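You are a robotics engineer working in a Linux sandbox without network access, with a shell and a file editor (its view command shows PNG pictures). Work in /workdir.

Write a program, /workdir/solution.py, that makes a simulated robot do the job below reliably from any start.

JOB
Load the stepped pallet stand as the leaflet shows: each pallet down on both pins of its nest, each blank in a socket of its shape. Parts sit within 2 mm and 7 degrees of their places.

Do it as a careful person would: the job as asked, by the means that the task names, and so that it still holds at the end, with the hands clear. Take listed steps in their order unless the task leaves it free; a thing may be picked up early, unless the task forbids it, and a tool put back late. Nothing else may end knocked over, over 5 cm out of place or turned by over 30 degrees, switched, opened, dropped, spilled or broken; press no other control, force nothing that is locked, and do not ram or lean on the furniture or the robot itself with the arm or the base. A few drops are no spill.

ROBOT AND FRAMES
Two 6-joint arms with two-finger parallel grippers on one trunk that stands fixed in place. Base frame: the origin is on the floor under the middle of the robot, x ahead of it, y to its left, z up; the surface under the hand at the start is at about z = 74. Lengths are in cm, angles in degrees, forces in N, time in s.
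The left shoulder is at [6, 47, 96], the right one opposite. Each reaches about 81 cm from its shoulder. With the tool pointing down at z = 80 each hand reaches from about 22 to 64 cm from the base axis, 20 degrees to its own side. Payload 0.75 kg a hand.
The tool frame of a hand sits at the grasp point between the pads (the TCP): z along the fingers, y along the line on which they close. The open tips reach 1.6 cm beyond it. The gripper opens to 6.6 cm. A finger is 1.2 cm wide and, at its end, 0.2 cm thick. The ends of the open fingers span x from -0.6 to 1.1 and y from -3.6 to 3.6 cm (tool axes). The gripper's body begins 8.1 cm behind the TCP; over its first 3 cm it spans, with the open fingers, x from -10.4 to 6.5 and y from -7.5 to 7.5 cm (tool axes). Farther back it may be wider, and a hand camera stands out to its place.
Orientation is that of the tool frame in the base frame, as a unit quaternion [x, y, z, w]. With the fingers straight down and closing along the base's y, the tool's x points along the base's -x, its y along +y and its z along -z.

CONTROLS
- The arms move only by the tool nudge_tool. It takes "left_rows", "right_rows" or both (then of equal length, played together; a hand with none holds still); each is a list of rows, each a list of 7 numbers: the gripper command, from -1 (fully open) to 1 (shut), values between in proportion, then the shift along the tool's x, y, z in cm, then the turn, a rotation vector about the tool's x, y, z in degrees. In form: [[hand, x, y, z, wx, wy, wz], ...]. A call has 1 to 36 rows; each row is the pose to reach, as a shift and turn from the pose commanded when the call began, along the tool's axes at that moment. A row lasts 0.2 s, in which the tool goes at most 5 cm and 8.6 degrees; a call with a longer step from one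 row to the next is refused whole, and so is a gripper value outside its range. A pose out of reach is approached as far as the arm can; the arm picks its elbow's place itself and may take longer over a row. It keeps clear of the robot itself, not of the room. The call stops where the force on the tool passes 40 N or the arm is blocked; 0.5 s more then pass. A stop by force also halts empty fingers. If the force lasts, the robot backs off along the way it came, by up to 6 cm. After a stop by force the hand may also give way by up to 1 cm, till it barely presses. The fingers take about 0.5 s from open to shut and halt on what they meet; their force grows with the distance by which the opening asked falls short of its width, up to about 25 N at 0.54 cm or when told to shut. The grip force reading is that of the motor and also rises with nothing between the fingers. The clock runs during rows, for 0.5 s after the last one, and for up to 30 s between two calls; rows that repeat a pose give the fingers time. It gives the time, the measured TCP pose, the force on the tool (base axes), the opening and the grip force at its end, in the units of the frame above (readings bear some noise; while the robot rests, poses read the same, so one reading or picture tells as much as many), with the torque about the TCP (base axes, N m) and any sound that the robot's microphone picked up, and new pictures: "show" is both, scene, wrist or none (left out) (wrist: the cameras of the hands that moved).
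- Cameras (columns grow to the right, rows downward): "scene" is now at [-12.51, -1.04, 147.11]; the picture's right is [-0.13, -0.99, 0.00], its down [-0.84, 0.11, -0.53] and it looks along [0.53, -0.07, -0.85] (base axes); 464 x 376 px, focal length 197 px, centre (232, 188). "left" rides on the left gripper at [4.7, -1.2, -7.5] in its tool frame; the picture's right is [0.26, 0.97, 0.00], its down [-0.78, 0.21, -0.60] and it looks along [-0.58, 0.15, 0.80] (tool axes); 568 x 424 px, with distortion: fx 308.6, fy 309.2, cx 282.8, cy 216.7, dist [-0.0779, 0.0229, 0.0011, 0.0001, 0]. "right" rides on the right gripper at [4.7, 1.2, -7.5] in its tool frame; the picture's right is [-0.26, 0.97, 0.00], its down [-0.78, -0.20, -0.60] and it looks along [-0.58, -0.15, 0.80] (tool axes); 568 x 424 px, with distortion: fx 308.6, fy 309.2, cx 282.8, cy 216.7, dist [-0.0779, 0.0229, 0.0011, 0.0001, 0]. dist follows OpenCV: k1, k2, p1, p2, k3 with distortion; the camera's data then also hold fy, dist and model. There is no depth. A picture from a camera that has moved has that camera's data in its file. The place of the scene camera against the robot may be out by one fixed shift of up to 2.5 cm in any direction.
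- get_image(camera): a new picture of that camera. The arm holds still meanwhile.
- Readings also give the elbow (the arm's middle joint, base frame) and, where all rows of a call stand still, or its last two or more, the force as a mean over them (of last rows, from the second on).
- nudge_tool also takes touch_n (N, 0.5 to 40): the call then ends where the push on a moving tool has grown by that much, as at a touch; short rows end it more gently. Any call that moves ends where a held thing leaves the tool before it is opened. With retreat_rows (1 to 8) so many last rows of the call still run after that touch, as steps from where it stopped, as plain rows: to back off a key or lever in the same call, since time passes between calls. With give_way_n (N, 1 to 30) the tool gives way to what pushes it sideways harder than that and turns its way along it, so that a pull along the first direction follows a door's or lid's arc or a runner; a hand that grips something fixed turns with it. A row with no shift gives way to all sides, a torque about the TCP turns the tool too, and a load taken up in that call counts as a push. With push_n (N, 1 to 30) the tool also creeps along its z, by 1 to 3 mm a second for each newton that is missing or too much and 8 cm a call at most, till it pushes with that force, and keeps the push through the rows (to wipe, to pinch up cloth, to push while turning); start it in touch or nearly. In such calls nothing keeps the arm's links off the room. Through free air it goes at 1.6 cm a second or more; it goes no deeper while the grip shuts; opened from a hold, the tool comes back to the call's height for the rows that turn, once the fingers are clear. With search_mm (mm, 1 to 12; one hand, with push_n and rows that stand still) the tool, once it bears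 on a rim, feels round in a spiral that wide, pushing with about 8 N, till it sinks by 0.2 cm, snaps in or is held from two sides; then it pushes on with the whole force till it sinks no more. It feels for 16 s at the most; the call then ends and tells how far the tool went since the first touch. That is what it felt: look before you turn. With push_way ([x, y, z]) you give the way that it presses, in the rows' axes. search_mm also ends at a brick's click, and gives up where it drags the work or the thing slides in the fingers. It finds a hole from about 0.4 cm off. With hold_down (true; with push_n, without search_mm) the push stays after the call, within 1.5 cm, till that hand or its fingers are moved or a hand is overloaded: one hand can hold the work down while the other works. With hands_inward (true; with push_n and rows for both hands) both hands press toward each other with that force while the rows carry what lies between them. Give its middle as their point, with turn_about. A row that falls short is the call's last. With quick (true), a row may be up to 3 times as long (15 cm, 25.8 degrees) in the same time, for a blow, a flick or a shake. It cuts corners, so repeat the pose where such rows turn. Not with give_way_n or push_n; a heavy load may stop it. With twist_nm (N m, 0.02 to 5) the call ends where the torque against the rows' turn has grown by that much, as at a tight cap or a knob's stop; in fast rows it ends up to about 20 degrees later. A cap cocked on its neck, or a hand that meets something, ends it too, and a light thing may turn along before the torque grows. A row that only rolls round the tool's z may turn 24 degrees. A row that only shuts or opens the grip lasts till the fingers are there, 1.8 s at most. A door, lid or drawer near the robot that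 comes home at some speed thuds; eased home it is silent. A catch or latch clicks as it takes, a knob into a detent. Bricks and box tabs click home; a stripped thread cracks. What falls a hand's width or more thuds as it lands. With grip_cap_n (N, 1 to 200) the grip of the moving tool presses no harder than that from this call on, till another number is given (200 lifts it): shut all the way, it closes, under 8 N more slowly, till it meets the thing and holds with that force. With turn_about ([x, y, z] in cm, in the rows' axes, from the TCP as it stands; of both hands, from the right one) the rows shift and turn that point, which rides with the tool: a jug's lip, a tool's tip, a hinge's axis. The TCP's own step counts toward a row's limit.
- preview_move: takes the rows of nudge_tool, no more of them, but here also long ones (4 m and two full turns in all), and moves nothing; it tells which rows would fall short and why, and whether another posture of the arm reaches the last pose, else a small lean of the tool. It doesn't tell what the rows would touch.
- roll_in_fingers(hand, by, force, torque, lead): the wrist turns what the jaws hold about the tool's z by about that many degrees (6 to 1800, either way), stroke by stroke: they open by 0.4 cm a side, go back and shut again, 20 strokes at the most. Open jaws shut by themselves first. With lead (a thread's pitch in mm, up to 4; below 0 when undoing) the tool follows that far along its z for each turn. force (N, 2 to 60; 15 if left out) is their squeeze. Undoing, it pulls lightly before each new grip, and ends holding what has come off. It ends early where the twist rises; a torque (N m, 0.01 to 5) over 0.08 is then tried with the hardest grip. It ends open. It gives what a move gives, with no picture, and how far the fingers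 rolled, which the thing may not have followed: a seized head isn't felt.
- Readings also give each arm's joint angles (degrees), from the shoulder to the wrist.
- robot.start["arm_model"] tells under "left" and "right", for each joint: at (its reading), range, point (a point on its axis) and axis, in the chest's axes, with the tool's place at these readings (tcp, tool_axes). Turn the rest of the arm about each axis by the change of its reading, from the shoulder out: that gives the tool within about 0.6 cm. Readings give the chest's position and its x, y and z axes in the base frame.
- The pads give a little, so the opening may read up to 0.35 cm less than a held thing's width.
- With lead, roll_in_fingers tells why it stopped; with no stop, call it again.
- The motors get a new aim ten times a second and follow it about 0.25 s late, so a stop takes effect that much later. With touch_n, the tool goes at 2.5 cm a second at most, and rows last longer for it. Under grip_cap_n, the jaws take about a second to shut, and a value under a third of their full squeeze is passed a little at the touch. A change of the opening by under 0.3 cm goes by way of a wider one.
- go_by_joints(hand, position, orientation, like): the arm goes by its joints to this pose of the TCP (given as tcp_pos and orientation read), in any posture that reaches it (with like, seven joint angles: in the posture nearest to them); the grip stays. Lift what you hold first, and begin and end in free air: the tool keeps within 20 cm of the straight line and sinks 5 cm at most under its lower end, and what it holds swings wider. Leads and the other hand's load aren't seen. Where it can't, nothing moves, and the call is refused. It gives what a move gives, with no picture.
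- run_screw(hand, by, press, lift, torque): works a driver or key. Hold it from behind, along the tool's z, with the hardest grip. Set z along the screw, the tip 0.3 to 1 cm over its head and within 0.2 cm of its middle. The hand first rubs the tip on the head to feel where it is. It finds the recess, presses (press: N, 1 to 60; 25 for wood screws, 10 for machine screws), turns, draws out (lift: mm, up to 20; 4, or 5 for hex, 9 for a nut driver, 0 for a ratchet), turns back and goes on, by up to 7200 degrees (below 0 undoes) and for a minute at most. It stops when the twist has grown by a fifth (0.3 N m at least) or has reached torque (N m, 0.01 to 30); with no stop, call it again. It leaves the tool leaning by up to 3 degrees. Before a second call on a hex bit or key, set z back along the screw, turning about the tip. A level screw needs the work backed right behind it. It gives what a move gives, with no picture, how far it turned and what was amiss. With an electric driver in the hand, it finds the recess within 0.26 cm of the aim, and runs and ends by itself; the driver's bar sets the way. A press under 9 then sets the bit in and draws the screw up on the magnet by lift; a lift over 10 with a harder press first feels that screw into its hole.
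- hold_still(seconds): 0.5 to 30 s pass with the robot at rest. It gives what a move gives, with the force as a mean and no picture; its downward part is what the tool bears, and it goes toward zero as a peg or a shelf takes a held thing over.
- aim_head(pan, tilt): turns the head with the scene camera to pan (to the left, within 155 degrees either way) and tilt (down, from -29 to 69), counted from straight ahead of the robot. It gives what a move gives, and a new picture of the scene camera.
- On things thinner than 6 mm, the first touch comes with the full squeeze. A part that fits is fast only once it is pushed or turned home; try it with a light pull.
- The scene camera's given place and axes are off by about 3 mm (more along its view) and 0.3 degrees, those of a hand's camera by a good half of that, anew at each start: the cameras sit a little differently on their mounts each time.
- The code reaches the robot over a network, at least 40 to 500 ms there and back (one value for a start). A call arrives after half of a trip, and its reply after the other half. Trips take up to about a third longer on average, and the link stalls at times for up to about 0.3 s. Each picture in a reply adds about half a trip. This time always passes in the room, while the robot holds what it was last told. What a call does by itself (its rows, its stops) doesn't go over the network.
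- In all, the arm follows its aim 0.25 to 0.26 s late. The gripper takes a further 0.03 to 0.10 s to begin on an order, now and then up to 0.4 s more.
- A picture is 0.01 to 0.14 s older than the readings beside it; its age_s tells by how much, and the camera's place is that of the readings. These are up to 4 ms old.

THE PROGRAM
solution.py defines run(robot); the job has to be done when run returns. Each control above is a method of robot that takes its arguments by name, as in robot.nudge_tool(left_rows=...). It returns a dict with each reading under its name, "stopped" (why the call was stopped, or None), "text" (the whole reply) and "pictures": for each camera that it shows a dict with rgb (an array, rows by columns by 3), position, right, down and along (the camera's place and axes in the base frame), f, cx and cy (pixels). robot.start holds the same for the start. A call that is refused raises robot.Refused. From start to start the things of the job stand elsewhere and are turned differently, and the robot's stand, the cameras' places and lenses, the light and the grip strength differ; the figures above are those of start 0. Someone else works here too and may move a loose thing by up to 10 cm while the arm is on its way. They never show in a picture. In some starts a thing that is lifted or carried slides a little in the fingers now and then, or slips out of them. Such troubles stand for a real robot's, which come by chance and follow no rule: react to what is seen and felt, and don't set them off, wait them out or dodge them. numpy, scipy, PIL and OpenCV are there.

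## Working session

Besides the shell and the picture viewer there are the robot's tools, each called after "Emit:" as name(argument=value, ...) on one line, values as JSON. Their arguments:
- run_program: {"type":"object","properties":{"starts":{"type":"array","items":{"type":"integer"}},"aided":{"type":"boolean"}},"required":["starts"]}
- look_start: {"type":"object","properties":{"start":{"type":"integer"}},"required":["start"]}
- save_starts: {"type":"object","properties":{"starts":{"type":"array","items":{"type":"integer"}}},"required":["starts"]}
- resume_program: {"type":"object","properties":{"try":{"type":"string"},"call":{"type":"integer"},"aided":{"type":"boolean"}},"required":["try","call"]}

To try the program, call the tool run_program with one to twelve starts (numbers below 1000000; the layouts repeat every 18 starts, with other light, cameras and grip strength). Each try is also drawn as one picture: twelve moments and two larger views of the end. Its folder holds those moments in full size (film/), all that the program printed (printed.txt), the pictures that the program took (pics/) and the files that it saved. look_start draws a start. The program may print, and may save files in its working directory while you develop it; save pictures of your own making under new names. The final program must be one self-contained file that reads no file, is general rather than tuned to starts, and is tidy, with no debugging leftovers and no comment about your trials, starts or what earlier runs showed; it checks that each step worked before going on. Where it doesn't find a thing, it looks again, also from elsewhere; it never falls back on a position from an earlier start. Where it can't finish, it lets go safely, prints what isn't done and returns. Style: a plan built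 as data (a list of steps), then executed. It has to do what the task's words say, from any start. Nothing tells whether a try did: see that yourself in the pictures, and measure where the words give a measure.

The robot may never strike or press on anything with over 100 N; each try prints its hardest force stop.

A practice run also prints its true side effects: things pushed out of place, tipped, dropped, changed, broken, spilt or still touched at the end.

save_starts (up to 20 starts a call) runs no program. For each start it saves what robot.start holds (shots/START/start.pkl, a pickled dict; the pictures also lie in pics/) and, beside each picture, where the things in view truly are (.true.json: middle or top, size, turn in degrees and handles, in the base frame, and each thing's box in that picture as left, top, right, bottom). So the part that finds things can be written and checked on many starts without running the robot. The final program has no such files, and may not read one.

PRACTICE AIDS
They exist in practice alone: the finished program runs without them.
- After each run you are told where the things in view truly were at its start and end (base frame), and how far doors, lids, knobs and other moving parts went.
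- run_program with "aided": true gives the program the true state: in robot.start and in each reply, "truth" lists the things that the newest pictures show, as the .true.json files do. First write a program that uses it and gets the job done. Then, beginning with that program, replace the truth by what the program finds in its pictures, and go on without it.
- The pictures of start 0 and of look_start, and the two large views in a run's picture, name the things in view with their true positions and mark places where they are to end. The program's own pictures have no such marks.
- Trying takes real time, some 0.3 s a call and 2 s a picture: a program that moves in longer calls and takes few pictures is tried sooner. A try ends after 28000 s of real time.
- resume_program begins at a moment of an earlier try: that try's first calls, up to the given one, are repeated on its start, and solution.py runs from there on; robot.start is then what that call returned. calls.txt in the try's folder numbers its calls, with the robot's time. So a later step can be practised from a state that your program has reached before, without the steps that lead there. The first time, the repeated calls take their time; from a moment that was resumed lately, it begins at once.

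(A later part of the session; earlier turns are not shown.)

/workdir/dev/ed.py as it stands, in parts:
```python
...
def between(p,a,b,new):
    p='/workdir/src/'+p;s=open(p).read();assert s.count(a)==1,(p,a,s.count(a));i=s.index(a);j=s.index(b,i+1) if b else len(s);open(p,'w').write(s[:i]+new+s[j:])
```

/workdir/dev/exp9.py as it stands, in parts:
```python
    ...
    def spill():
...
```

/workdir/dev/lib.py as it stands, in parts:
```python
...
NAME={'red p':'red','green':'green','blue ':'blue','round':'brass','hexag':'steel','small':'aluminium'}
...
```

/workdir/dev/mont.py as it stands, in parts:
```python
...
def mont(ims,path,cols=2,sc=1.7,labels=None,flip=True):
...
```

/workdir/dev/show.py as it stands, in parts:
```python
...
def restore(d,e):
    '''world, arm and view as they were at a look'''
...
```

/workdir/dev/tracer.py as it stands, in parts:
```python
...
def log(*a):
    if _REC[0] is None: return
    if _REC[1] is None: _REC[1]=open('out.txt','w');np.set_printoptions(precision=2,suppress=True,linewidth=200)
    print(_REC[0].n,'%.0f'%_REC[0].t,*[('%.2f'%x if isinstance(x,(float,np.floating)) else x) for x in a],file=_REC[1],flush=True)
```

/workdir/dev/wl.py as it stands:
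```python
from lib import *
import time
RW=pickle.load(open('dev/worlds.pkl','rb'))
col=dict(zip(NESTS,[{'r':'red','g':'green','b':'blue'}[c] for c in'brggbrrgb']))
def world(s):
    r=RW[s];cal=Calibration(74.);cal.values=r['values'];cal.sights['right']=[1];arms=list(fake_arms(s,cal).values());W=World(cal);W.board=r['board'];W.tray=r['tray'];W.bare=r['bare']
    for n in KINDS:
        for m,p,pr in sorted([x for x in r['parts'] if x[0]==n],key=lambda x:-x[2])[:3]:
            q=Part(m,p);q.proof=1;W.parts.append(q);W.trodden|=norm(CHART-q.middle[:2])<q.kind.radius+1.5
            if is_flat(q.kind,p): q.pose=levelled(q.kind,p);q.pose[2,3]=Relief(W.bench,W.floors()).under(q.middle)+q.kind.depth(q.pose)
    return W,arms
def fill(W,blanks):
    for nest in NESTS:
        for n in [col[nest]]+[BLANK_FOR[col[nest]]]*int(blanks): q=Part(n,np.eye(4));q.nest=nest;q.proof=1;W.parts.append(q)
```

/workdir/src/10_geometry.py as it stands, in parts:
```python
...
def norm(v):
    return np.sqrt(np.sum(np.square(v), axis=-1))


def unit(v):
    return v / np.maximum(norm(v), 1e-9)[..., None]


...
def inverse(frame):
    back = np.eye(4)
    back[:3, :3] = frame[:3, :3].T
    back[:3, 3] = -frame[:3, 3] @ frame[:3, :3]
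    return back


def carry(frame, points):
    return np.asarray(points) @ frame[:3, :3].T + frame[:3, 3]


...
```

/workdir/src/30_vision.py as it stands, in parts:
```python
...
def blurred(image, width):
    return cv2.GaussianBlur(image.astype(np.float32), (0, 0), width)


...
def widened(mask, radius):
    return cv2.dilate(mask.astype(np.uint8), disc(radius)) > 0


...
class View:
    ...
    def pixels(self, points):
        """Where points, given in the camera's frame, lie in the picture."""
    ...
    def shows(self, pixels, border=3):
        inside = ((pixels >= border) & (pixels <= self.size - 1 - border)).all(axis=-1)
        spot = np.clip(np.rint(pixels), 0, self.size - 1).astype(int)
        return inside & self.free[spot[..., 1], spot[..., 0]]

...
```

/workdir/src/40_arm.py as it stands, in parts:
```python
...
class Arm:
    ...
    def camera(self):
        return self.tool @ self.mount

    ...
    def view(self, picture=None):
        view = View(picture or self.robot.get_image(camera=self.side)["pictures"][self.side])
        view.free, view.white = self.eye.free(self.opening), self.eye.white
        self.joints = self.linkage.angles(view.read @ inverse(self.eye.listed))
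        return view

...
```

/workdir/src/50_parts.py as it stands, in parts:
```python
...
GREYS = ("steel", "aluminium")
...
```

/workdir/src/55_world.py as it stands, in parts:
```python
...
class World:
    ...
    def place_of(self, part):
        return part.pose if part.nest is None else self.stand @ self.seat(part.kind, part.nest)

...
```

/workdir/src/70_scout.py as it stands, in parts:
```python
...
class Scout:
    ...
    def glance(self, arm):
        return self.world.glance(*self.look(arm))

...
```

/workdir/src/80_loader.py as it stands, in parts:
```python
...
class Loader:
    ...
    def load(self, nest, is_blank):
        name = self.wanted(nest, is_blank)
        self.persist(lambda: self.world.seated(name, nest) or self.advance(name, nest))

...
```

```bash
cd /workdir; cat dev/tight.py; cat dev/lib.py | head -60; cat dev/exp9.py; for d in runs/01[46]_start*; do echo $d $(grep -A1 -B1 -E "hover" $d/out.txt | grep -E "PICK|hover" | python3 -c "
import sys,re
k=0
for l in sys.stdin:
    if 'PICK' in l: k+=1;continue
    v=[float(x) for x in re.findall(r'-?\d+\.\d*',l.split('hover')[1])]
    k+=1
    if (v[0]**2+v[1]**2)**.5>1.2 or v[6]==0: print(k,v[:2],v[5],v[6],end=' | ')
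"); done
```

```text
from wl import *
rng=np.random.default_rng(0);out=[]
for s in eval(sys.argv[1]):
    for bl in(0,1):
        W,arms=world(s);loose=[p for p in W.parts if p.kind.is_blank==bl]
        if bl: W.parts=list(loose)
        fill(W,bl)
        for p in loose:
            P=Planner(W,arms,p,W.stand@W.seat(p.kind,(0,1)));places=[p.pose];pts=skin(p.kind.corners,.8) if 0 else p.kind.shape.points[::3]
            for k in range(60):
                a=rng.uniform(0,7);q=moved(p.pose,rng.uniform(5,10)*np.array([np.cos(a),np.sin(a),0]),rng.uniform(-20,20)*Z)
                if len(places)<9 and P.relief.above(q[None],pts,2)[0]>-.15: places.append(q)
            places=np.array(places);t=P.table(places,24).min(0);P.relief=Relief(W.bench,[PLATFORM]);f=np.array([P.table(q[None],3).min() if c==np.inf else 0 for q,c in zip(places,t)])
            out+=[(s,p.name,k,q,c,g) for k,(q,c,g) in enumerate(zip(places,t,f))]
pickle.dump(out,open(sys.argv[2],'wb'))
import glob,pickle,sys,os,json
sys.path.insert(0,'/workdir/dev')
from mont import mont,scat
for _f in sorted(glob.glob('/workdir/src/*.py')):
    exec(compile(open(_f).read(),_f,'exec'))
np.set_printoptions(precision=2,suppress=True,linewidth=170)
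def overlay(view,items,sc=3,box=None):
    im=cv2.resize(view.rgb,None,fx=sc,fy=sc,interpolation=cv2.INTER_CUBIC)
    for k,(shape,fr) in enumerate(items):
        _,px,n=view.outline(shape,fr,[o for j,o in enumerate(items) if j!=k])
        for p in px: cv2.circle(im,tuple(np.rint(((p+.5)*sc-.5)*16).astype(int)),14,[(255,255,0),(255,0,255),(0,255,255)][k%3],-1,cv2.LINE_AA,4)
    if box is not None:
        x0,y0,x1,y1=[max(0,int(v*sc)) for v in box];im=im[y0:y1,x0:x1]
    return im
def parfit(build,par,obs,iters=4,fixed=()):
    """obs: list of [view,frame]"""
    names=[k for k in par if k not in fixed]
    for it in range(iters):
        sh=build(**par);pert=[build(**{**par,k:par[k]+1e-4}) for k in names]
        n=len(names);H=np.zeros((n+6*len(obs),)*2);b=np.zeros(len(H))
        for i,o in enumerate(obs):
            v=o[0];f=v.fit(sh,o[1],[2]*3+[10]*3,(4,2) if it==0 else (2,));o[1]=fr=f.pose
            P,px,nr=v.outline(sh,fr);keep=v.kept;off,w=v.crossings(px,nr,3);eye=inverse(fr)[:3,3]
            bl=1.5 if it<iters-3 else 0.7
            be=w*np.exp(-.5*(off/bl)**2);be*=w/(be.sum(1,keepdims=True)+.15)
            J=np.zeros((len(P),len(H)))
            for j,s in enumerate(pert):
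                Q=s.edges(eye)[0]
                if len(Q)==len(sh.edges(eye)[0]): J[:,j]=((v.pixels(carry(fr,Q[keep]))-px)*nr).sum(1)*1e4
            for j in range(6):
                d=np.eye(6)[j]*1e-4;J[:,n+6*i+j]=((v.pixels(carry(fr@pose(d[:3],d[3:]),P))-px)*nr).sum(1)*1e4
            H+=J.T@(J*be.sum(1)[:,None]);b+=J.T@(be*off).sum(1)
        H+=np.eye(len(H))*np.r_[np.full(n,30),np.full(len(H)-n,.01)]
        x=np.linalg.solve(H,b)
        for j,k in enumerate(names): par[k]=float(par[k]+x[j])
        for i,o in enumerate(obs): o[1]=o[1]@pose(x[n+6*i:n+6*i+3],x[n+6*i+3:n+6*i+6])
    sd=np.sqrt(np.diag(np.linalg.inv(H)))*.5
    print(' '.join('%s=%.3f(%.3f)'%(k,par[k],sd[j]) for j,k in enumerate(names)))
    return par
exec(open('/workdir/dev/tracer.py').read())
def load(d):
    out=[];f=open(os.path.join(d,'trace.pkl'),'rb')
    while True:
        try:out.append(pickle.load(f))
        except Exception:return out
def pic(p): return {**p,'rgb':cv2.imdecode(p['rgb'],1)}
NAME={'red p':'red','green':'green','blue ':'blue','round':'brass','hexag':'steel','small':'aluminium'}
def fake_arms(s,cal):
    class Rb: start=pickle.load(open(f'/workdir/shots/{s%18}/start.pkl','rb'))
    return {k:Arm(Rb,k,cal) for k in('left','right')}
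_plan=plan
def plan(scout,loader):
    def spill():
        W=scout.world;rng=np.random.default_rng(int(abs(W.stand[0,3])*1e4));arm=[a for a in scout.arms if a.side=='right'][0]
        B=[p for p in W.parts if p.name in GREYS and p.nest];rng.shuffle(B);used=[]
        for p in B:
            if len(used)==4 or any(norm(p.middle-u)<9 for u in used): continue
            pl=Planner(W,[arm],p,W.relief([p]));pl.aim_at(p.nest);m=pl.first_move()
            if m.cost>30: continue
            used.append(p.middle);T=m.goal@m.grasp.tool;scout.travel(arm,raised(arm,T,5));arm.jaws(m.opening);arm.lower(T,.2);arm.jaws(0);arm.slide(moved(T,2*Z),.2)
            a=rng.uniform(0,7);arm.slide(raised(arm,moved(T,rng.uniform(.7,4)*np.array([np.cos(a),np.sin(a),0])),rng.uniform(2,6)),.3);arm.jaws(6.6);W.parts.remove(p);arm.slide(raised(arm,arm.tool,3));log('SPILT',p.name);scout.look(arm)
        pts=carry(W.stand,[(x,y,4+max(0,(x+12)//8.2)*3) for x in range(-14,12,3) for y in range(-15,16,3)])
        for detail in(8,11,15): scout.scan(pts,np.ones(len(pts)),detail,4,study=lambda g:0)
    s=_plan(scout,loader);return s[:-2]+[Step('spill',spill)]
runs/014_start0 1 [0.0, 0.0] 0.0 0.0 |
runs/014_start1
runs/014_start2 12 [0.0, 0.0] 0.0 0.0 |
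runs/014_start4 5 [0.0, 0.0] 0.0 0.0 | 23 [0.0, 0.0] 0.0 0.0 | 24 [0.0, 0.0] 0.0 0.0 |
runs/016_start1 22 [0.0, 0.0] 0.0 0.0 | 27 [0.0, 0.0] 0.0 0.0 | 29 [0.0, 0.0] 0.0 0.0 | 30 [0.0, 0.0] 0.0 0.0 | 31 [0.0, 0.0] 0.0 0.0 | 32 [0.0, 0.0] 0.0 0.0 | 33 [0.0, 0.0] 0.0 0.0 | 34 [0.0, 0.0] 0.0 0.0 | 35 [0.0, 0.0] 0.0 0.0 | 36 [0.0, 0.0] 0.0 0.0 | 37 [0.0, 0.0] 0.0 0.0 |
runs/016_start10 24 [0.0, 0.0] 0.0 0.0 | 25 [0.0, 0.0] 0.0 0.0 | 29 [0.0, 0.0] 0.0 0.0 | 30 [0.0, 0.0] 0.0 0.0 | 31 [0.0, 0.0] 0.0 0.0 | 32 [0.0, 0.0] 0.0 0.0 | 33 [0.0, 0.0] 0.0 0.0 | 34 [0.0, 0.0] 0.0 0.0 | 35 [0.0, 0.0] 0.0 0.0 | 36 [0.0, 0.0] 0.0 0.0 | 37 [0.0, 0.0] 0.0 0.0 | 38 [0.0, 0.0] 0.0 0.0 | 39 [0.0, 0.0] 0.0 0.0 |
runs/016_start11 25 [0.0, 0.0] 0.0 0.0 | 28 [0.0, 0.0] 0.0 0.0 | 30 [0.0, 0.0] 0.0 0.0 | 32 [0.0, 0.0] 0.0 0.0 | 33 [0.0, 0.0] 0.0 0.0 | 34 [0.0, 0.0] 0.0 0.0 | 35 [0.0, 0.0] 0.0 0.0 | 36 [0.0, 0.0] 0.0 0.0 | 37 [0.0, 0.0] 0.0 0.0 | 38 [0.0, 0.0] 0.0 0.0 | 39 [0.0, 0.0] 0.0 0.0 | 40 [0.0, 0.0] 0.0 0.0 | 41 [0.0, 0.0] 0.0 0.0 | 42 [0.0, 0.0] 0.0 0.0 |
runs/016_start14 1 [0.0, 0.0] 0.0 0.0 |
runs/016_start15 12 [0.0, 0.0] 0.0 0.0 | 28 [0.0, 0.0] 0.0 0.0 | 29 [0.0, 0.0] 0.0 0.0 | 30 [0.0, 0.0] 0.0 0.0 | 34 [0.0, 0.0] 0.0 0.0 | 35 [0.0, 0.0] 0.0 0.0 | 36 [0.0, 0.0] 0.0 0.0 | 37 [0.0, 0.0] 0.0 0.0 | 38 [0.0, 0.0] 0.0 0.0 | 39 [0.0, 0.0] 0.0 0.0 | 40 [0.0, 0.0] 0.0 0.0 | 41 [0.0, 0.0] 0.0 0.0 | 42 [0.0, 0.0] 0.0 0.0 | 43 [0.0, 0.0] 0.0 0.0 | 44 [0.0, 0.0] 0.0 0.0 | 45 [0.0, 0.0] 0.0 0.0 |
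runs/016_start2 24 [0.0, 0.0] 0.0 0.0 | 26 [0.0, 0.0] 0.0 0.0 | 27 [0.0, 0.0] 0.0 0.0 | 28 [0.0, 0.0] 0.0 0.0 | 31 [0.0, 0.0] 0.0 0.0 | 32 [0.0, 0.0] 0.0 0.0 | 33 [0.0, 0.0] 0.0 0.0 | 34 [0.0, 0.0] 0.0 0.0 | 35 [0.0, 0.0] 0.0 0.0 | 36 [0.0, 0.0] 0.0 0.0 | 37 [0.0, 0.0] 0.0 0.0 | 38 [0.0, 0.0] 0.0 0.0 | 39 [0.0, 0.0] 0.0 0.0 | 40 [0.0, 0.0] 0.0 0.0 | 41 [0.0, 0.0] 0.0 0.0 |
runs/016_start3 24 [0.0, 0.0] 0.0 0.0 | 28 [0.0, 0.0] 0.0 0.0 | 30 [0.0, 0.0] 0.0 0.0 | 31 [0.0, 0.0] 0.0 0.0 | 32 [0.0, 0.0] 0.0 0.0 | 33 [0.0, 0.0] 0.0 0.0 | 34 [0.0, 0.0] 0.0 0.0 | 35 [0.0, 0.0] 0.0 0.0 | 36 [0.0, 0.0] 0.0 0.0 | 37 [0.0, 0.0] 0.0 0.0 | 38 [0.0, 0.0] 0.0 0.0 |
runs/016_start6 24 [0.0, 0.0] 0.0 0.0 | 27 [0.0, 0.0] 0.0 0.0 | 28 [0.0, 0.0] 0.0 0.0 | 29 [0.0, 0.0] 0.0 0.0 | 33 [0.0, 0.0] 0.0 0.0 | 34 [0.0, 0.0] 0.0 0.0 | 35 [0.0, 0.0] 0.0 0.0 | 36 [0.0, 0.0] 0.0 0.0 | 37 [0.0, 0.0] 0.0 0.0 | 38 [0.0, 0.0] 0.0 0.0 | 39 [0.0, 0.0] 0.0 0.0 | 40 [0.0, 0.0] 0.0 0.0 | 41 [0.0, 0.0] 0.0 0.0 | 42 [0.0, 0.0] 0.0 0.0 | 43 [0.0, 0.0] 0.0 0.0 |
runs/016_start7 26 [0.0, 0.0] 0.0 0.0 | 27 [0.0, 0.0] 0.0 0.0 | 28 [0.0, 0.0] 0.0 0.0 | 29 [0.0, 0.0] 0.0 0.0 | 31 [0.0, 0.0] 0.0 0.0 | 32 [0.0, 0.0] 0.0 0.0 | 33 [0.0, 0.0] 0.0 0.0 | 34 [0.0, 0.0] 0.0 0.0 | 35 [0.0, 0.0] 0.0 0.0 | 36 [0.0, 0.0] 0.0 0.0 | 37 [0.0, 0.0] 0.0 0.0 | 38 [0.0, 0.0] 0.0 0.0 | 39 [0.0, 0.0] 0.0 0.0 | 40 [0.0, 0.0] 0.0 0.0 | 41 [0.0, 0.0] 0.0 0.0 |
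runs/016_start9 25 [0.0, 0.0] 0.0 0.0 | 27 [0.0, 0.0] 0.0 0.0 | 29 [0.0, 0.0] 0.0 0.0 | 33 [0.0, 0.0] 0.0 0.0 | 34 [0.0, 0.0] 0.0 0.0 | 35 [0.0, 0.0] 0.0 0.0 | 36 [0.0, 0.0] 0.0 0.0 | 37 [0.0, 0.0] 0.0 0.0 | 38 [0.0, 0.0] 0.0 0.0 | 39 [0.0, 0.0] 0.0 0.0 | 40 [0.0, 0.0] 0.0 0.0 | 41 [0.0, 0.0] 0.0 0.0 | 42 [0.0, 0.0] 0.0 0.0 |
```

```bash
cd /workdir; cat src/30_vision.py; sed -n 1,40p src/35_find.py; cat dev/tracer.py
```

```text
# ------------------------------------------------------------------ pictures

Fit = namedtuple("Fit", "pose share count spread")


def blurred(image, width):
    return cv2.GaussianBlur(image.astype(np.float32), (0, 0), width)


def disc(radius):
    return cv2.getStructuringElement(cv2.MORPH_ELLIPSE, (2 * int(radius) + 1,) * 2)


def widened(mask, radius):
    return cv2.dilate(mask.astype(np.uint8), disc(radius)) > 0


def slopes_of(tone):
    return [cv2.Scharr(tone, -1, *order, scale=1 / 32) for order in ((1, 0), (0, 1))]


def grain_of(tone, faint):
    """Edges as complex numbers: of size 0 to 1, at twice the angle of their normals."""
    right, down = slopes_of(tone)
    grain = np.square(right + 1j * down).sum(axis=2)
    return grain / (abs(grain) + faint ** 2)


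class View:
    """One picture with its lens."""

    def __init__(self, picture):
        self.rgb = np.ascontiguousarray(picture["rgb"], dtype=np.uint8)
        self.size = np.array(self.rgb.shape[1::-1])
        self.focal = np.array([picture["f"], picture.get("fy", picture["f"])])
        self.centre = np.array([picture["cx"], picture["cy"]])
        self.bend = np.asarray(picture.get("dist", np.zeros(5)), float)
        axes = np.array([picture["right"], picture["down"], picture["along"]]).T
        self.read = pose(picture["position"], turn_of(axes))
        self.free = np.ones(self.rgb.shape[:2], bool)
        self.white = np.ones(3)
        tone = 16 * np.sqrt(self.rgb + 8.0)
        tint = tone - tone.mean(axis=2, keepdims=True)
        self.tone = blurred(tone + 2 * tint / np.sqrt(1 + np.square(norm(tint) / 25))[..., None], 0.7)
        self.slopes = slopes_of(self.tone)

    def pixels(self, points):
        """Where points, given in the camera's frame, lie in the picture."""
        flat = np.clip(points[..., :2] / np.maximum(points[..., 2:], 0.05), -3, 3)
        x, y = flat[..., 0], flat[..., 1]
        k1, k2, p1, p2, k3 = self.bend
        r2 = np.minimum(x * x + y * y, 3.0)
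        radial = 1 + r2 * (k1 + r2 * (k2 + r2 * k3))
        bent = np.stack([x * radial + 2 * p1 * x * y + p2 * (r2 + 2 * x * x),
                         y * radial + 2 * p2 * x * y + p1 * (r2 + 2 * y * y)], axis=-1)
        return bent * self.focal + self.centre

    def rays(self, pixels):
        pixels = np.asarray(pixels, float).reshape(-1, 2)
        rays = at_height((pixels - self.centre) / self.focal, 1)
        for _ in range(8):
            rays[:, :2] += (pixels - self.pixels(rays)) / self.focal
        return unit(rays)

    def shows(self, pixels, border=3):
        inside = ((pixels >= border) & (pixels <= self.size - 1 - border)).all(axis=-1)
        spot = np.clip(np.rint(pixels), 0, self.size - 1).astype(int)
        return inside & self.free[spot[..., 1], spot[..., 0]]

    def covered(self, solids):
        """The pixels that some convex solids take up, each given by its corners in the camera's frame."""
        mask = np.zeros(self.free.shape, np.uint8)
        for corners in solids:
            if np.ptp(corners, axis=0).max() > 12:
                parts = np.linspace(0, 1, 12)[:, None, None, None]
                corners = (corners + parts * (corners[:, None] - corners)).reshape(-1, 3)
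            corners = corners[corners[:, 2] > 0.4 * norm(corners)]
            if len(corners) > 2:
                cv2.fillConvexPoly(mask, cv2.convexHull(np.rint(self.pixels(corners)).astype(np.int32)), 1)
        return mask > 0

    def outline(self, shape, frame, others=()):
        """The visible edge points of a shape, with their pixels and normals."""
        eye = inverse(frame)[:3, 3]
        points, ways = shape.edges(eye)
        seen = carry(frame, points)
        keep = np.flatnonzero((seen[:, 2] > 2) & self.shows(self.pixels(seen)))
        for other, place in others:
            back = inverse(place)
            keep = keep[~other.hides(carry(back, seen[keep]), back[:3, 3], 0.08)]
        keep = keep[~shape.hides(points[keep], eye)]
        pixels = self.pixels(seen[keep])
        along = self.pixels(seen[keep] + 0.01 * ways[keep] @ frame[:3, :3].T) - pixels
        lengths = np.minimum(125 * norm(along) * seen[keep, 2] / self.focal[0], 1)
        spaced = np.diff(np.rint(np.cumsum(lengths)), prepend=0) > 0  # fewer points on edges that are seen end on
        normals = unit(along)[:, ::-1] * [-1, 1]
        return points[keep][spaced], pixels[spaced], normals[spaced]

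    def contrast(self, pixels, normals):
        """The strength of the picture's edges across the normals, and along them."""
        grid = pixels.astype(np.float32)
        right, down = (cv2.remap(slope, grid, None, cv2.INTER_CUBIC) for slope in self.slopes)
        nx, ny = normals[..., :1], normals[..., 1:]
        return norm(right * nx + down * ny), norm(right * ny - down * nx)

    def crossings(self, pixels, normals, reach):
        """Offsets and weights of the clearest edges met along each normal."""
        steps = np.arange(-reach - 1, reach + 1.1, 0.5 if reach < 5 else 1.0)
        probes = pixels[:, None] + steps[None, :, None] * normals[:, None]
        across, along = self.contrast(probes, normals[:, None].astype(np.float32))
        before, here, after = across[:, :-2], across[:, 1:-1], across[:, 2:]
        peak = (here > before) & (here >= after) & (here > 2 * along[:, 1:-1])
        peak &= self.shows(probes[:, 1:-1], 1)
        weight = np.where(peak & (here > 1.2), here ** 2 / (here ** 2 + 3.5 ** 2), 0)
        fine = 0.5 * (after - before) / np.maximum(2 * here - before - after, 1e-6)
        offset = steps[1:-1] + np.clip(fine, -1, 1) * (steps[1] - steps[0])
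        best = np.argsort(-weight, axis=1)[:, :5]
        return np.take_along_axis(offset, best, 1), np.take_along_axis(weight, best, 1)

    def search(self, shape, guesses, span, others=()):
        """Slides guessed poses across the picture by up to span cm; gives where they match, best first."""
        scale, half = 7, int(7 * (span + 7))
        middle = self.pixels(guesses[0][:3, 3])
        zoom = scale * max(guesses[0][2, 3], 5) / self.focal[0]
        warp, size = np.c_[zoom * np.eye(2), half - zoom * middle], (2 * half, 2 * half)
        tone = blurred(self.tone, 0.45 / zoom) if zoom < 0.7 else self.tone
        grain = grain_of(cv2.warpAffine(tone, warp, size, borderMode=cv2.BORDER_REPLICATE), 3)
        known = cv2.warpAffine(self.free.astype(np.uint8), warp, size) > 0
        layers = [np.where(known, np.maximum((grain * 1j ** (-k / 2)).real, 0) ** 2, 0.2) for k in range(8)]
        layers = np.array([blurred(layer, 1.0) for layer in layers])
        steps = np.arange(-int(scale * span / 2), int(scale * span / 2) + 1) * 2
        shifts = np.array(list(itertools.product(steps, steps)))
        matches = []
        for guess in guesses:
            _, pixels, normals = self.outline(shape, guess, others)
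            if len(pixels) < 20:
                continue
            layer = np.rint(np.arctan2(normals[::2, 1], normals[::2, 0]) * 8 / np.pi).astype(int) % 8
            spots = (np.rint(half + zoom * (pixels[::2] - middle)).astype(int) + shifts[:, None]).clip(0, 2 * half - 1)
            scores = layers[layer, spots[..., 1], spots[..., 0]].sum(axis=1) / (len(layer) + 10)
            before, after = self.rays([middle, middle + shifts[scores.argmax()] / zoom])
            matches.append((scores.max(), moved(guess, (after / after[2] - before / before[2]) * guess[2, 3])))
        return [frame for _, frame in sorted(matches, key=lambda match: -match[0])]

    def fit(self, shape, guess, slack, reaches=(8, 4, 2), others=(), anchor=None, axes=np.eye(3)):
        """Moves a shape from a guessed pose in the camera's frame onto the picture's edges.

        slack says how far it may stray from anchor, along and about the rows of axes (in its own frame).
        """
        frame, anchor = guess, guess if anchor is None else anchor
        springs = np.kron(np.eye(2), axes) / np.asarray(slack, float)[:, None]
        stiffness = springs.T @ springs
        for reach in reaches:
            points, pixels, normals = self.outline(shape, frame, others)
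            if len(points) < 12:
                return Fit(guess, 0.0, 0, np.linalg.inv(stiffness))
            offsets, weights = self.crossings(pixels, normals, reach)
            motions = np.concatenate([np.broadcast_to(np.eye(3), (len(points), 3, 3)),
                                      np.radians(np.cross(np.eye(3), points[:, None]))], axis=1)
            nudged = self.pixels(carry(frame, points[:, None] + 1e-3 * motions))
            slope = 1e3 * np.einsum("nkc,nc->nk", nudged - pixels[:, None], normals)
            for blur in reach * np.array([0.6, 0.6, 0.45, 0.45, 0.3, 0.3]):
                went = np.sum((self.pixels(carry(frame, points)) - pixels) * normals, axis=1)
                misses = offsets - went[:, None]
                belief = weights * np.exp(-0.5 * (misses / blur) ** 2)
                belief *= weights / (belief.sum(axis=1, keepdims=True) + 0.15)
                trust = 1 / (3 * blur ** 2)
                knowledge = trust * slope.T @ (slope * belief.sum(axis=1)[:, None]) + stiffness
                home = inverse(frame) @ anchor
                pull = trust * slope.T @ (belief * misses).sum(axis=1)
                step = np.linalg.solve(knowledge, pull + stiffness @ np.r_[home[:3, 3], turn_of(home)])
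                frame = frame @ pose(step[:3], step[3:])
        tolerance = np.hypot(0.9, shape.bevel * self.focal[0] / max(frame[2, 3], 5))
        found = (weights * np.exp(-0.5 * (misses / tolerance) ** 2)).max(axis=1)
        return Fit(frame, found.mean(), len(found), np.linalg.inv(knowledge))
# ------------------------------------------------------------------ finding the stand and the leaflet

def blobs(mask, smallest):
    """The pixels of each patch of a mask."""
    count, labels, stats, _ = cv2.connectedComponentsWithStats(mask.astype(np.uint8))
    for k in range(1, count):
        left, top, width, height, area = stats[k]
        if area >= smallest:
            yield np.argwhere(labels[top:top + height, left:left + width] == k)[:, ::-1] + (left, top)


def on_level(view, camera, pixels, z):
    """Where the rays through some pixels meet a level plane."""
    rays = view.rays(pixels) @ camera[:3, :3].T
    return camera[:3, 3] + rays * ((z - camera[2, 3]) / np.minimum(rays[:, 2:], -0.02))


def screw_heads(view):
    grey = blurred(view.rgb.mean(axis=2), 0.8)
    around = cv2.morphologyEx(grey, cv2.MORPH_CLOSE, np.ones((25, 25)))
    heads = []
    for patch in blobs((grey < 0.6 * around) & view.free, 5):
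        short, long = np.linalg.eigvalsh(np.cov(patch.T) + np.eye(2) / 12)
        if long < 7 * short and len(patch) > 9.5 * np.sqrt(short * long):
            heads.append(patch.mean(axis=0))
    return np.reshape(heads, (-1, 2))


def find_stand(view, camera, bench):
    """The stand's pose in the camera's frame, from the pattern of its screw heads."""
    heads = screw_heads(view)
    if len(heads) < 5:
        return None
    guesses = {}
    for first, second in ((k, k + 1) for k in range(12) if k % 4 < 3):
        spots = on_level(view, camera, heads, bench + SCREWS[first, 2])
        links = spots[:, None] - spots[None]
        length = SCREWS[first, 1] - SCREWS[second, 1]
        for a, b in np.argwhere((abs(norm(links) - length) < 1.2) & (links[..., 1] > 0.5 * length)):
            yaw = np.degrees(np.arctan2(-links[a, b, 0], links[a, b, 1]))
import pickle as _pk, time as _tm, os as _os
_TR=[None]
def trace(kind,**k):
    if _TR[0]: _pk.dump((kind,k),_TR[0]);_TR[0].flush()
class _Rec:
    def __init__(s,r):
        s.r=r;s.start=r.start;s.Refused=r.Refused;s.n=0;s.t=0;s.truth={}
        if 'arm_model' not in s.start: s.start['arm_model']=_pk.load(open('/workdir/shots/0/start.pkl','rb'))['arm_model']
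        _REC[0]=s;_TR[0]=open('trace.pkl','wb');s.note('start',{},r.start)
    def note(s,name,k,o):
        o=dict(o);s.t=o.get('time',s.t)
        if o.get('pictures'): o['pictures']={c:{**p,'rgb':cv2.imencode('.webp',p['rgb'],[cv2.IMWRITE_WEBP_QUALITY,101])[1] if 0 else cv2.imencode('.jpg',p['rgb'],[cv2.IMWRITE_JPEG_QUALITY,97,cv2.IMWRITE_JPEG_SAMPLING_FACTOR,cv2.IMWRITE_JPEG_SAMPLING_FACTOR_444])[1]} for c,p in o['pictures'].items()}
        trace('call',n=s.n,name=name,args=k,reply=o,wall=_tm.time(),cpu=_tm.process_time())
    def __getattr__(s,name):
        def f(**k):
            o=getattr(s.r,name)(**k);s.n+=1;s.note(name,k,o);return o
        return f
_REC=[None,None]
def log(*a):
    if _REC[0] is None: return
    if _REC[1] is None: _REC[1]=open('out.txt','w');np.set_printoptions(precision=2,suppress=True,linewidth=200)
    print(_REC[0].n,'%.0f'%_REC[0].t,*[('%.2f'%x if isinstance(x,(float,np.floating)) else x) for x in a],file=_REC[1],flush=True)
```

```bash
cd /workdir; export OMP_NUM_THREADS=1 OPENBLAS_NUM_THREADS=1; cat > dev/sp0.py <<'E'
from show import *
# collects the looks after the spill, with the true places of the spilt blanks
out=[]
for d in sorted(glob.glob('runs/016_start*')):
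    txt=open(d+'/out.txt').read().splitlines();sp=[int(l.split()[0]) for l in txt if 'SPILT' in l]
    if not sp: continue
    T=load(d);P={};TR={}
    for k,e in T:
        if k=='call' and e['reply'].get('pictures'): P[e['n']]=e['reply']['pictures'];TR[e['n']]=e['reply'].get('truth')
    for k,e in T:
        if k=='look' and e['n']>sp[-1]: out.append((d,{**e,'pic':P[e['n']][e['side']],'truth':TR[e['n']]}))
    print(d,sp,sum(o[0]==d for o in out))
pickle.dump(out,open('dev/spill.pkl','wb'));print(out[0][1]['truth'][:2])
E
python3 dev/sp0.py
```

```text
runs/016_start1 [572, 581, 590, 599] 21
runs/016_start10 [608, 617, 626, 635] 24
runs/016_start11 [691, 700, 709, 718] 21
runs/016_start15 [683, 692, 701, 710] 21
runs/016_start2 [661, 670, 679, 688] 21
runs/016_start3 [621, 630, 639, 648] 21
runs/016_start6 [620, 629, 638, 647] 23
runs/016_start7 [600, 609, 618, 627] 21Traceback (most recent call last):
  File "/workdir/dev/sp0.py", line 5, in <module>
    txt=open(d+'/out.txt').read().splitlines();sp=[int(l.split()[0]) for l in txt if 'SPILT' in l]
                                                   ~~~^^^^^^^^^^^^^^
ValueError: invalid literal for int() with base 10: "a=rng.uniform(0,7);arm.slide(raised(arm,moved(T,rng.uniform(.7,4)*np.array([np.cos(a),np.sin(a),0])),rng.uniform(2,6)),.3);arm.jaws(6.6);W.parts.remove(p);arm.slide(raised(arm,arm.tool,3));log('SPILT
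```

```bash
cd /workdir; export OMP_NUM_THREADS=1 OPENBLAS_NUM_THREADS=1; tail -3 runs/016_start9/out.txt | cut -c1-200; sed -i "s/if 'SPILT' in l\]/if ' SPILT ' in l]/" dev/sp0.py; python3 dev/sp0.py | tail -2
cat > dev/sp1.py <<'E'
from show import *
D=pickle.load(open('dev/spill.pkl','rb'));ims=[];labs=[];G={}
for d in sorted({d for d,_ in D}):
    E=[e for dd,e in D if dd==d];known={}
    for e in E:
        for t in e['truth']:
            n=NAME.get(t['name'][:5])
            if n in GREYS: known[t['name']]=(n,np.array(t['centre']),t.get('tilt',0),t.get('yaw',0))
    W,a,v=restore(d,E[0]);seated=[W.place_of(p)[:3,3] for p in W.parts if p.nest]
    G[d]=[k for k in known.values() if min(norm(k[1]-s) for s in seated)>.6]
    for n,c,tilt,yaw in G[d]:
        print(d[5:],n,carry(inverse(W.stand),c),tilt)
        best=[]
        for e in E:
            W,a,v=restore(d,e);q=carry(inverse(e['camera']),c);px=v.pixels(q)
            if q[2]>3 and v.shows(px,30): best.append((unit(e['camera'][:3,3]-c)[2]/norm(q),e['n'],v,px,q[2]))
        if not best: continue
        _,nn,v,px,z=max(best,key=lambda b:b[0]);r=5.5*309/z;M=np.c_[np.eye(2)*100/r,100-px*100/r];ims.append(cv2.warpAffine(v.rgb,M,(200,200)));labs.append(f'{d[14:]}:{nn}{n[0]}')
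pickle.dump(G,open('dev/spillG.pkl','wb'));mont(ims,'/tmp/m.png',7,1,labs)
E
python3 dev/sp1.py
```

```text
    raise Trouble(f"the {self.side} arm stopped ({stopped})")
<run_path>.Trouble: the right arm stopped (stopped in row 7 (right hand): the held thing left the tool; the commanded pose is now the measured one)

runs/016_start7 [600, 609, 618, 627] 21
[{'name': 'blue pallet', 'centre': [37.5, -40.0, 81.8], 'size': [4.6, 7.2, 2.4], 'yaw': 90.0, 'tilt': 0, 'foot_top_z': [80.6, 83.0]}, {'name': 'small aluminium block', 'centre': [29.4, -30.0, 80.5], 'size': [3.0, 2.2, 3.4], 'yaw': 90.0, 'tilt': 0, 'foot_top_z': [78.8, 82.2]}]
016_start1 aluminium [ 2.22  1.24 10.76] 0
016_start1 steel [-6.88 26.39  1.16] 90
016_start10 aluminium [1.57 4.85 6.23] 90
016_start11 aluminium [-11.65   5.27   2.93] 90
016_start15 steel [ 7.56 -0.05 12.99] 56
016_start3 aluminium [10.69 -3.09  9.42] 90
016_start3 steel [-10.14 -18.55   1.2 ] 90
016_start6 steel [ 0.66 10.34  9.85] 57
016_start7 aluminium [-0.95 -0.24  9.27] 0
016_start7 steel [ -9.69 -23.84   0.93] 90
```

View /tmp/m.png

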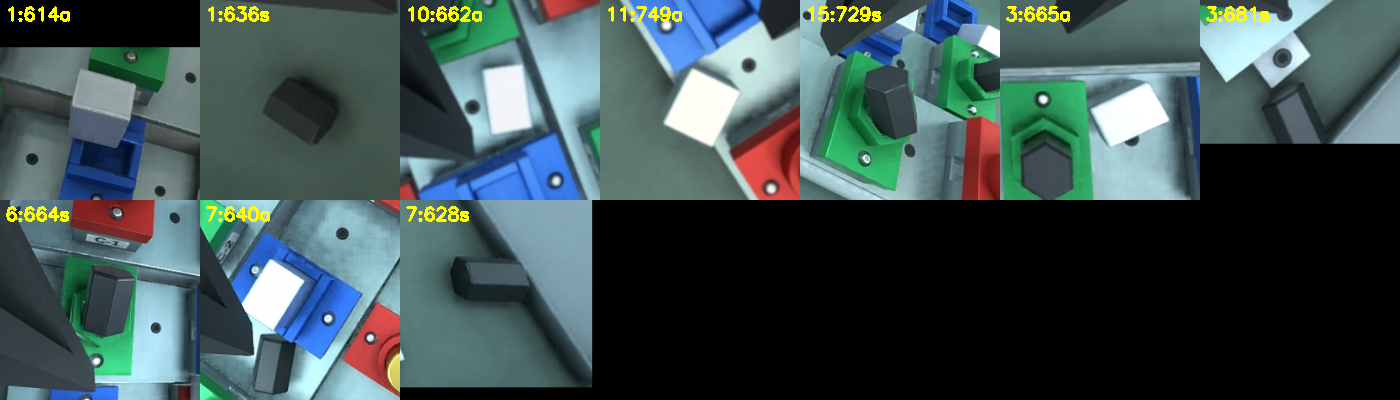

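```bash
cd /workdir; export OMP_NUM_THREADS=1 OPENBLAS_NUM_THREADS=1; python3 - <<'E'
s=open('dev/sp1.py').read()
s=s.replace("if n in GREYS: known[t['name']]=(n,np.array(t['centre']),t.get('tilt',0),t.get('yaw',0))","if n in GREYS: known[next((k for k,v in known.items() if norm(v[1]-t['centre'])<1),len(known))]=(n,np.array(t['centre']),t.get('tilt',0),t.get('yaw',0))")
s=s.replace("print(d[5:],n,carry(inverse(W.stand),c),tilt)","print(d[14:],n[0],carry(inverse(W.stand),c).round(1),tilt,end='; ')").replace("'/tmp/m.png',7","'/tmp/m.png',8").replace("100/r,100-px*100/r","85/r,85-px*85/r").replace("(200,200)","(170,170)")
open('dev/sp1.py','w').write(s)
E
python3 dev/sp1.py
```

```text
1 a [-7.4 10.2  6.6] 0; 1 s [ 8.9  0.2 12.6] 0; 1 s [-5.2 -8.4  6.7] 53; 1 a [ 2.2  1.2 10.8] 0; 1 s [-6.9 26.4  1.2] 90; 10 a [21.6 -2.9  1.4] 90; 10 s [ -7.9 -11.2   7.6] 0; 10 a [1.5 4.9 6.2] 90; 10 a [-6.1 25.4  1. ] 90; 11 a [-1.   4.6  5.9] 90; 11 a [-11.6   5.3   2.9] 90; 11 s [ -9.  -11.    7.7] 0; 11 a [  8.8 -11.1  13.7] 1; 15 a [-5.5 11.8  7.2] 28; 15 s [-7.3 -9.6  7.7] 0; 15 s [ 7.5 -0.1 13. ] 56; 2 a [-8.9 11.7  7.7] 1; 2 s [8.5 3.9 9.5] 0; 2 s [-7.4 -9.9  7.7] 0; 3 a [-1.2 -4.6  6.4] 90; 3 s [ 8.8  1.1 12.6] 0; 3 s [ 0.4 11.   9.6] 0; 3 a [10.6 -3.2  9.4] 90; 3 s [-10.1 -18.5   1.2] 90; 6 a [-4.6  0.8  6.6] 174; 6 s [-7.4 -9.2  6.8] 62; 6 s [ 0.6 10.4  9.8] 57; 7 a [-9.   9.9  6.3] 0; 7 s [-1.9  4.5  5.7] 90; 7 s [-18.7   4.8   1.5] 180; 7 a [-0.9 -0.2  9.3] 0; 7 s [ -9.7 -23.8   0.9] 90; 
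```

View /tmp/m.png

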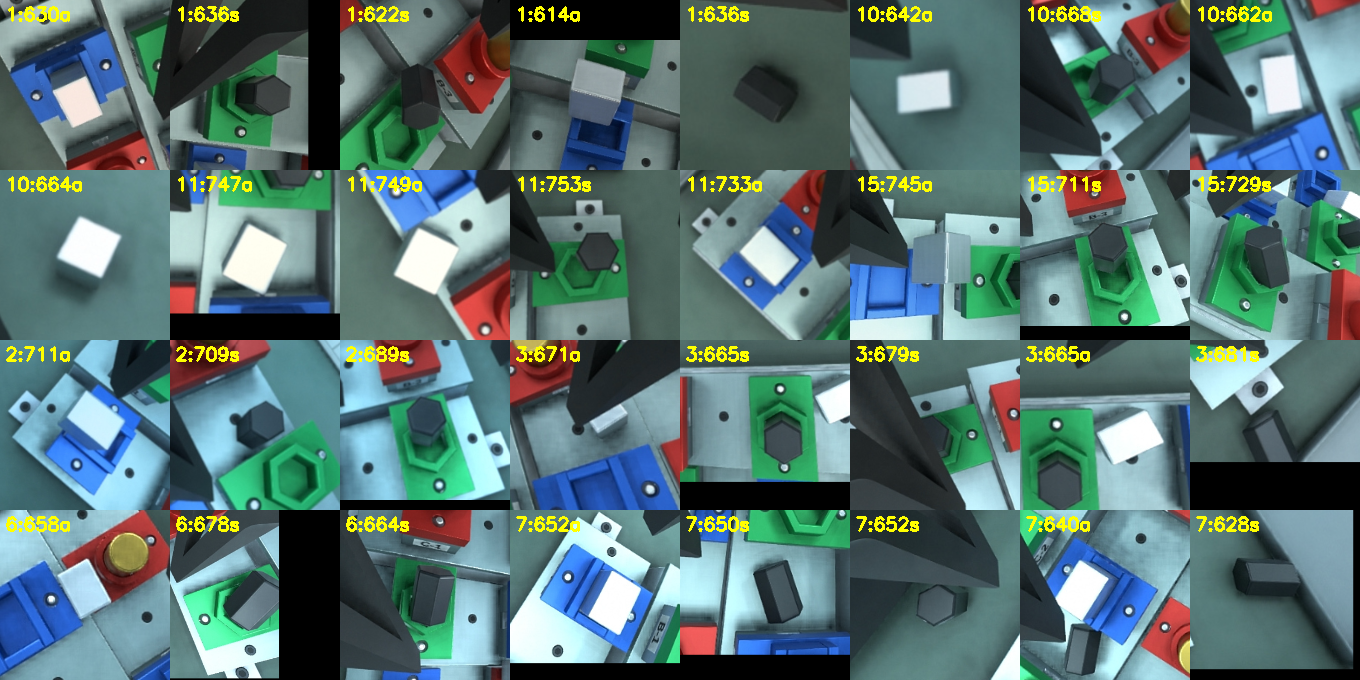

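```bash
cd /workdir; export OMP_NUM_THREADS=1 OPENBLAS_NUM_THREADS=1; cp -r src /tmp/src016; sed -n 40,98p src/35_find.py; cat dev/ed.py dev/det2.py
```

```text
            yaw = np.degrees(np.arctan2(-links[a, b, 0], links[a, b, 1]))
            frame = (inverse(camera) @ pose((spots[a] + spots[b]) / 2, yaw * Z)
                     @ pose(-(SCREWS[first] + SCREWS[second]) / 2))
            misses = norm(view.pixels(carry(frame, SCREWS))[:, None] - heads)
            pairs = tuple((k, misses[k].argmin()) for k in range(12) if misses[k].min() < 9)
            if len(pairs) >= 5:
                guesses[pairs] = frame
    fits = []
    for pairs in sorted(guesses, key=len, reverse=True)[:5]:
        screws, matches = np.array(pairs).T

        def misfit(step, frame=guesses[pairs], screws=screws, matches=matches):
            drawn = view.pixels(carry(frame @ pose(step[:3], step[3:]), SCREWS[screws]))
            return np.r_[(drawn - heads[matches]).ravel(), 0.2 * step]

        step = least_squares(misfit, np.zeros(6), loss="soft_l1").x
        fits.append(view.fit(STAND, guesses[pairs] @ pose(step[:3], step[3:]), [2] * 3 + [5] * 3, (5, 3, 2)))
    fits = [fit for fit in fits if fit.share > 0.5 and fit.count > 1100]
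    return max(fits, key=lambda fit: (fit.share - 0.4) * fit.count, default=None)


def colour_masks(view):
    """Which pixels have the pallets' colours and that of brass."""
    hue, saturation, value = cv2.split(cv2.cvtColor(blurred(view.rgb / view.white, 0.8), cv2.COLOR_RGB2HSV))
    vivid = view.free & (saturation * value > 14)
    return {name: vivid & (abs(wrap(hue - middle)) < width) & (saturation > least)
            for name, middle, width, least in (("red", 356, 20, 0.4), ("green", 135, 20, 0.33),
                                               ("blue", 222, 20, 0.33), ("brass", 46, 22, 0.42))}


def read_leaflet(view, camera, bench):
    """The board's pose, and the pallet colour that its view from above gives each nest."""
    masks = colour_masks(view)
    inks = blurred(np.dstack([masks[colour] for colour in BLANK_FOR]), 1)
    ends = carry(BOARD_FACE, [[plan_spot(*nest) + end * Y for end in (-0.72, 0.72)] for nest in NESTS])

    def inked(points):
        spots = np.clip(np.rint(view.pixels(points)), 0, view.size - 1).astype(int)
        return inks[spots[..., 1], spots[..., 0]].mean(axis=-2)

    pixels = 2 * np.argwhere(widened(inks.max(axis=2) > 0.3, 6)[::2, ::2])[:, ::-1]
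    if not len(pixels):
        return None
    guesses = []
    for yaw in range(-130, -49, 5):
        turned = pose(turn=yaw * Z)
        middle = carry(turned, ends.mean(axis=(0, 1)))
        feet = on_level(view, camera, pixels, bench + middle[2]) - middle
        on, between = (np.sqrt(inked(carry(inverse(camera), feet[:, None, None] + carry(turned, spots))).max(axis=2))
                       for spots in (ends, ends + PLAN_PITCH[0] / 2 * X))
        scores = (on - between).mean(axis=1)
        guesses.append((scores.max(), inverse(camera) @ pose(feet[scores.argmax()]) @ turned))
    fit = view.fit(BOARD, max(guesses, key=lambda guess: guess[0])[1], (2, 2, 0.5, 0.5, 0.5, 8), (20, 14, 8, 4, 2))
    shares = inked(carry(fit.pose, ends))
    colours = [list(BLANK_FOR)[k] for k in shares.argmax(axis=1)]
    trace("leaflet", share=fit.share, shares=shares)  # DEV
    if fit.share > 0.55 and shares.max(axis=1).min() > 0.25 and all(colours.count(c) == 3 for c in BLANK_FOR):
        return camera @ fit.pose, dict(zip(NESTS, colours))
    return None
def sub(p,a,b):
    p='/workdir/src/'+p;s=open(p).read();assert s.count(a)==1,(p,a,s.count(a));open(p,'w').write(s.replace(a,b))
def between(p,a,b,new):
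    p='/workdir/src/'+p;s=open(p).read();assert s.count(a)==1,(p,a,s.count(a));i=s.index(a);j=s.index(b,i+1) if b else len(s);open(p,'w').write(s[:i]+new+s[j:])
from lib import *
R=pickle.load(open('/tmp/a.pkl','rb'))+pickle.load(open('/tmp/b.pkl','rb'))
bins=[0,.6,.8,.9,1,1.1,1.2,1.3,1.4,1.5,1.6,1.7,2.1];print(bins,len(R))
for r in R: r['ok']=r['err']<2.3 or any(o is not r and o['s']==r['s'] and o['name']==r['name'] and o['merit']>1.6 and norm(o['pos']-r['pos'])<1.5 for o in R if r['name']=='aluminium')
R=[r for r in R if r['seen']>.7 and (r['ok'] or r['oth']>3.5)]
for n in ('brass','steel','aluminium'):
    for ok in(1,0): print(n[:5].ljust(5),ok,np.histogram([r['merit'] for r in R if r['name']==n and r['ok']==ok],bins)[0])
B=[r for r in R if r['im'] is not None and (not r['ok'] and r['merit']>1.05 or r['ok'] and r['merit']<1.25)]
B.sort(key=lambda r:(r['ok'],r['name'],r['merit']));print(len(B))
ims=[]
for r in B[:135]:
    im=r['im'].copy();cv2.putText(im,'%d.%d %s%.2f'%(r['s'],r['i'],r['name'][:1].upper() if r['ok'] else r['name'][:1],r['merit']),(2,12),0,.42,(255,60,255),1);ims.append(im)
mont(ims,'/tmp/m.png',15,1,flip=False)
```

```bash
cd /workdir/dev; export OMP_NUM_THREADS=1 OPENBLAS_NUM_THREADS=1; python3 - <<'E'
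from ed import *
between('50_parts.py',"        plain = self.open & ~widened(np.any(","    def from_above",'''        self.plain = view.free & ~widened(np.any(list(self.masks.values()), axis=0), 2)
        self.shade = self.shade_of(self.plain & self.open) + self.shade_of(self.plain & ~self.open)

    def shade_of(self, area):
        """How much brighter each pixel of an area is than those of it that lie around."""
        grey = blurred(self.view.rgb.mean(axis=2), 1)
        neutral = np.indices(grey[::4, ::4].shape).sum(axis=0) % 2 * 255
        width = np.clip(int(1.8 * self.view.focal[0] / (self.camera[2, 3] - self.support.bench)), 12, 40)
        usual = cv2.medianBlur(np.where(area[::4, ::4], grey[::4, ::4], neutral).astype(np.uint8), 2 * width + 1)
        return np.where(area, np.log((grey + 4) / (cv2.resize(usual, tuple(self.view.size)) + 4.0)), 0)

''')
E
cd ..; cat > dev/sp2.py <<'E'
from show import *
D=pickle.load(open('dev/spill.pkl','rb'));ims=[]
for d,e in D:
    if f"{d[14:]}:{e['n']}" in sys.argv[1:]:
        W,a,v=restore(d,e);g=W.glance(v,e['camera']);s=g.shade
        im=np.dstack([np.clip(s/.4,0,1),g.plain*.25,np.clip(-s/.9,0,1)])*255
        ims+=[cv2.resize(x.astype(np.uint8),None,fx=.6,fy=.6,interpolation=cv2.INTER_AREA) for x in(v.rgb,im)]
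mont(ims,'/tmp/m.png',4,1)
E
python3 dev/sp2.py 1:614 10:662 11:747 15:745 2:709 3:665 6:658 7:650
```

```text
(no output)
```

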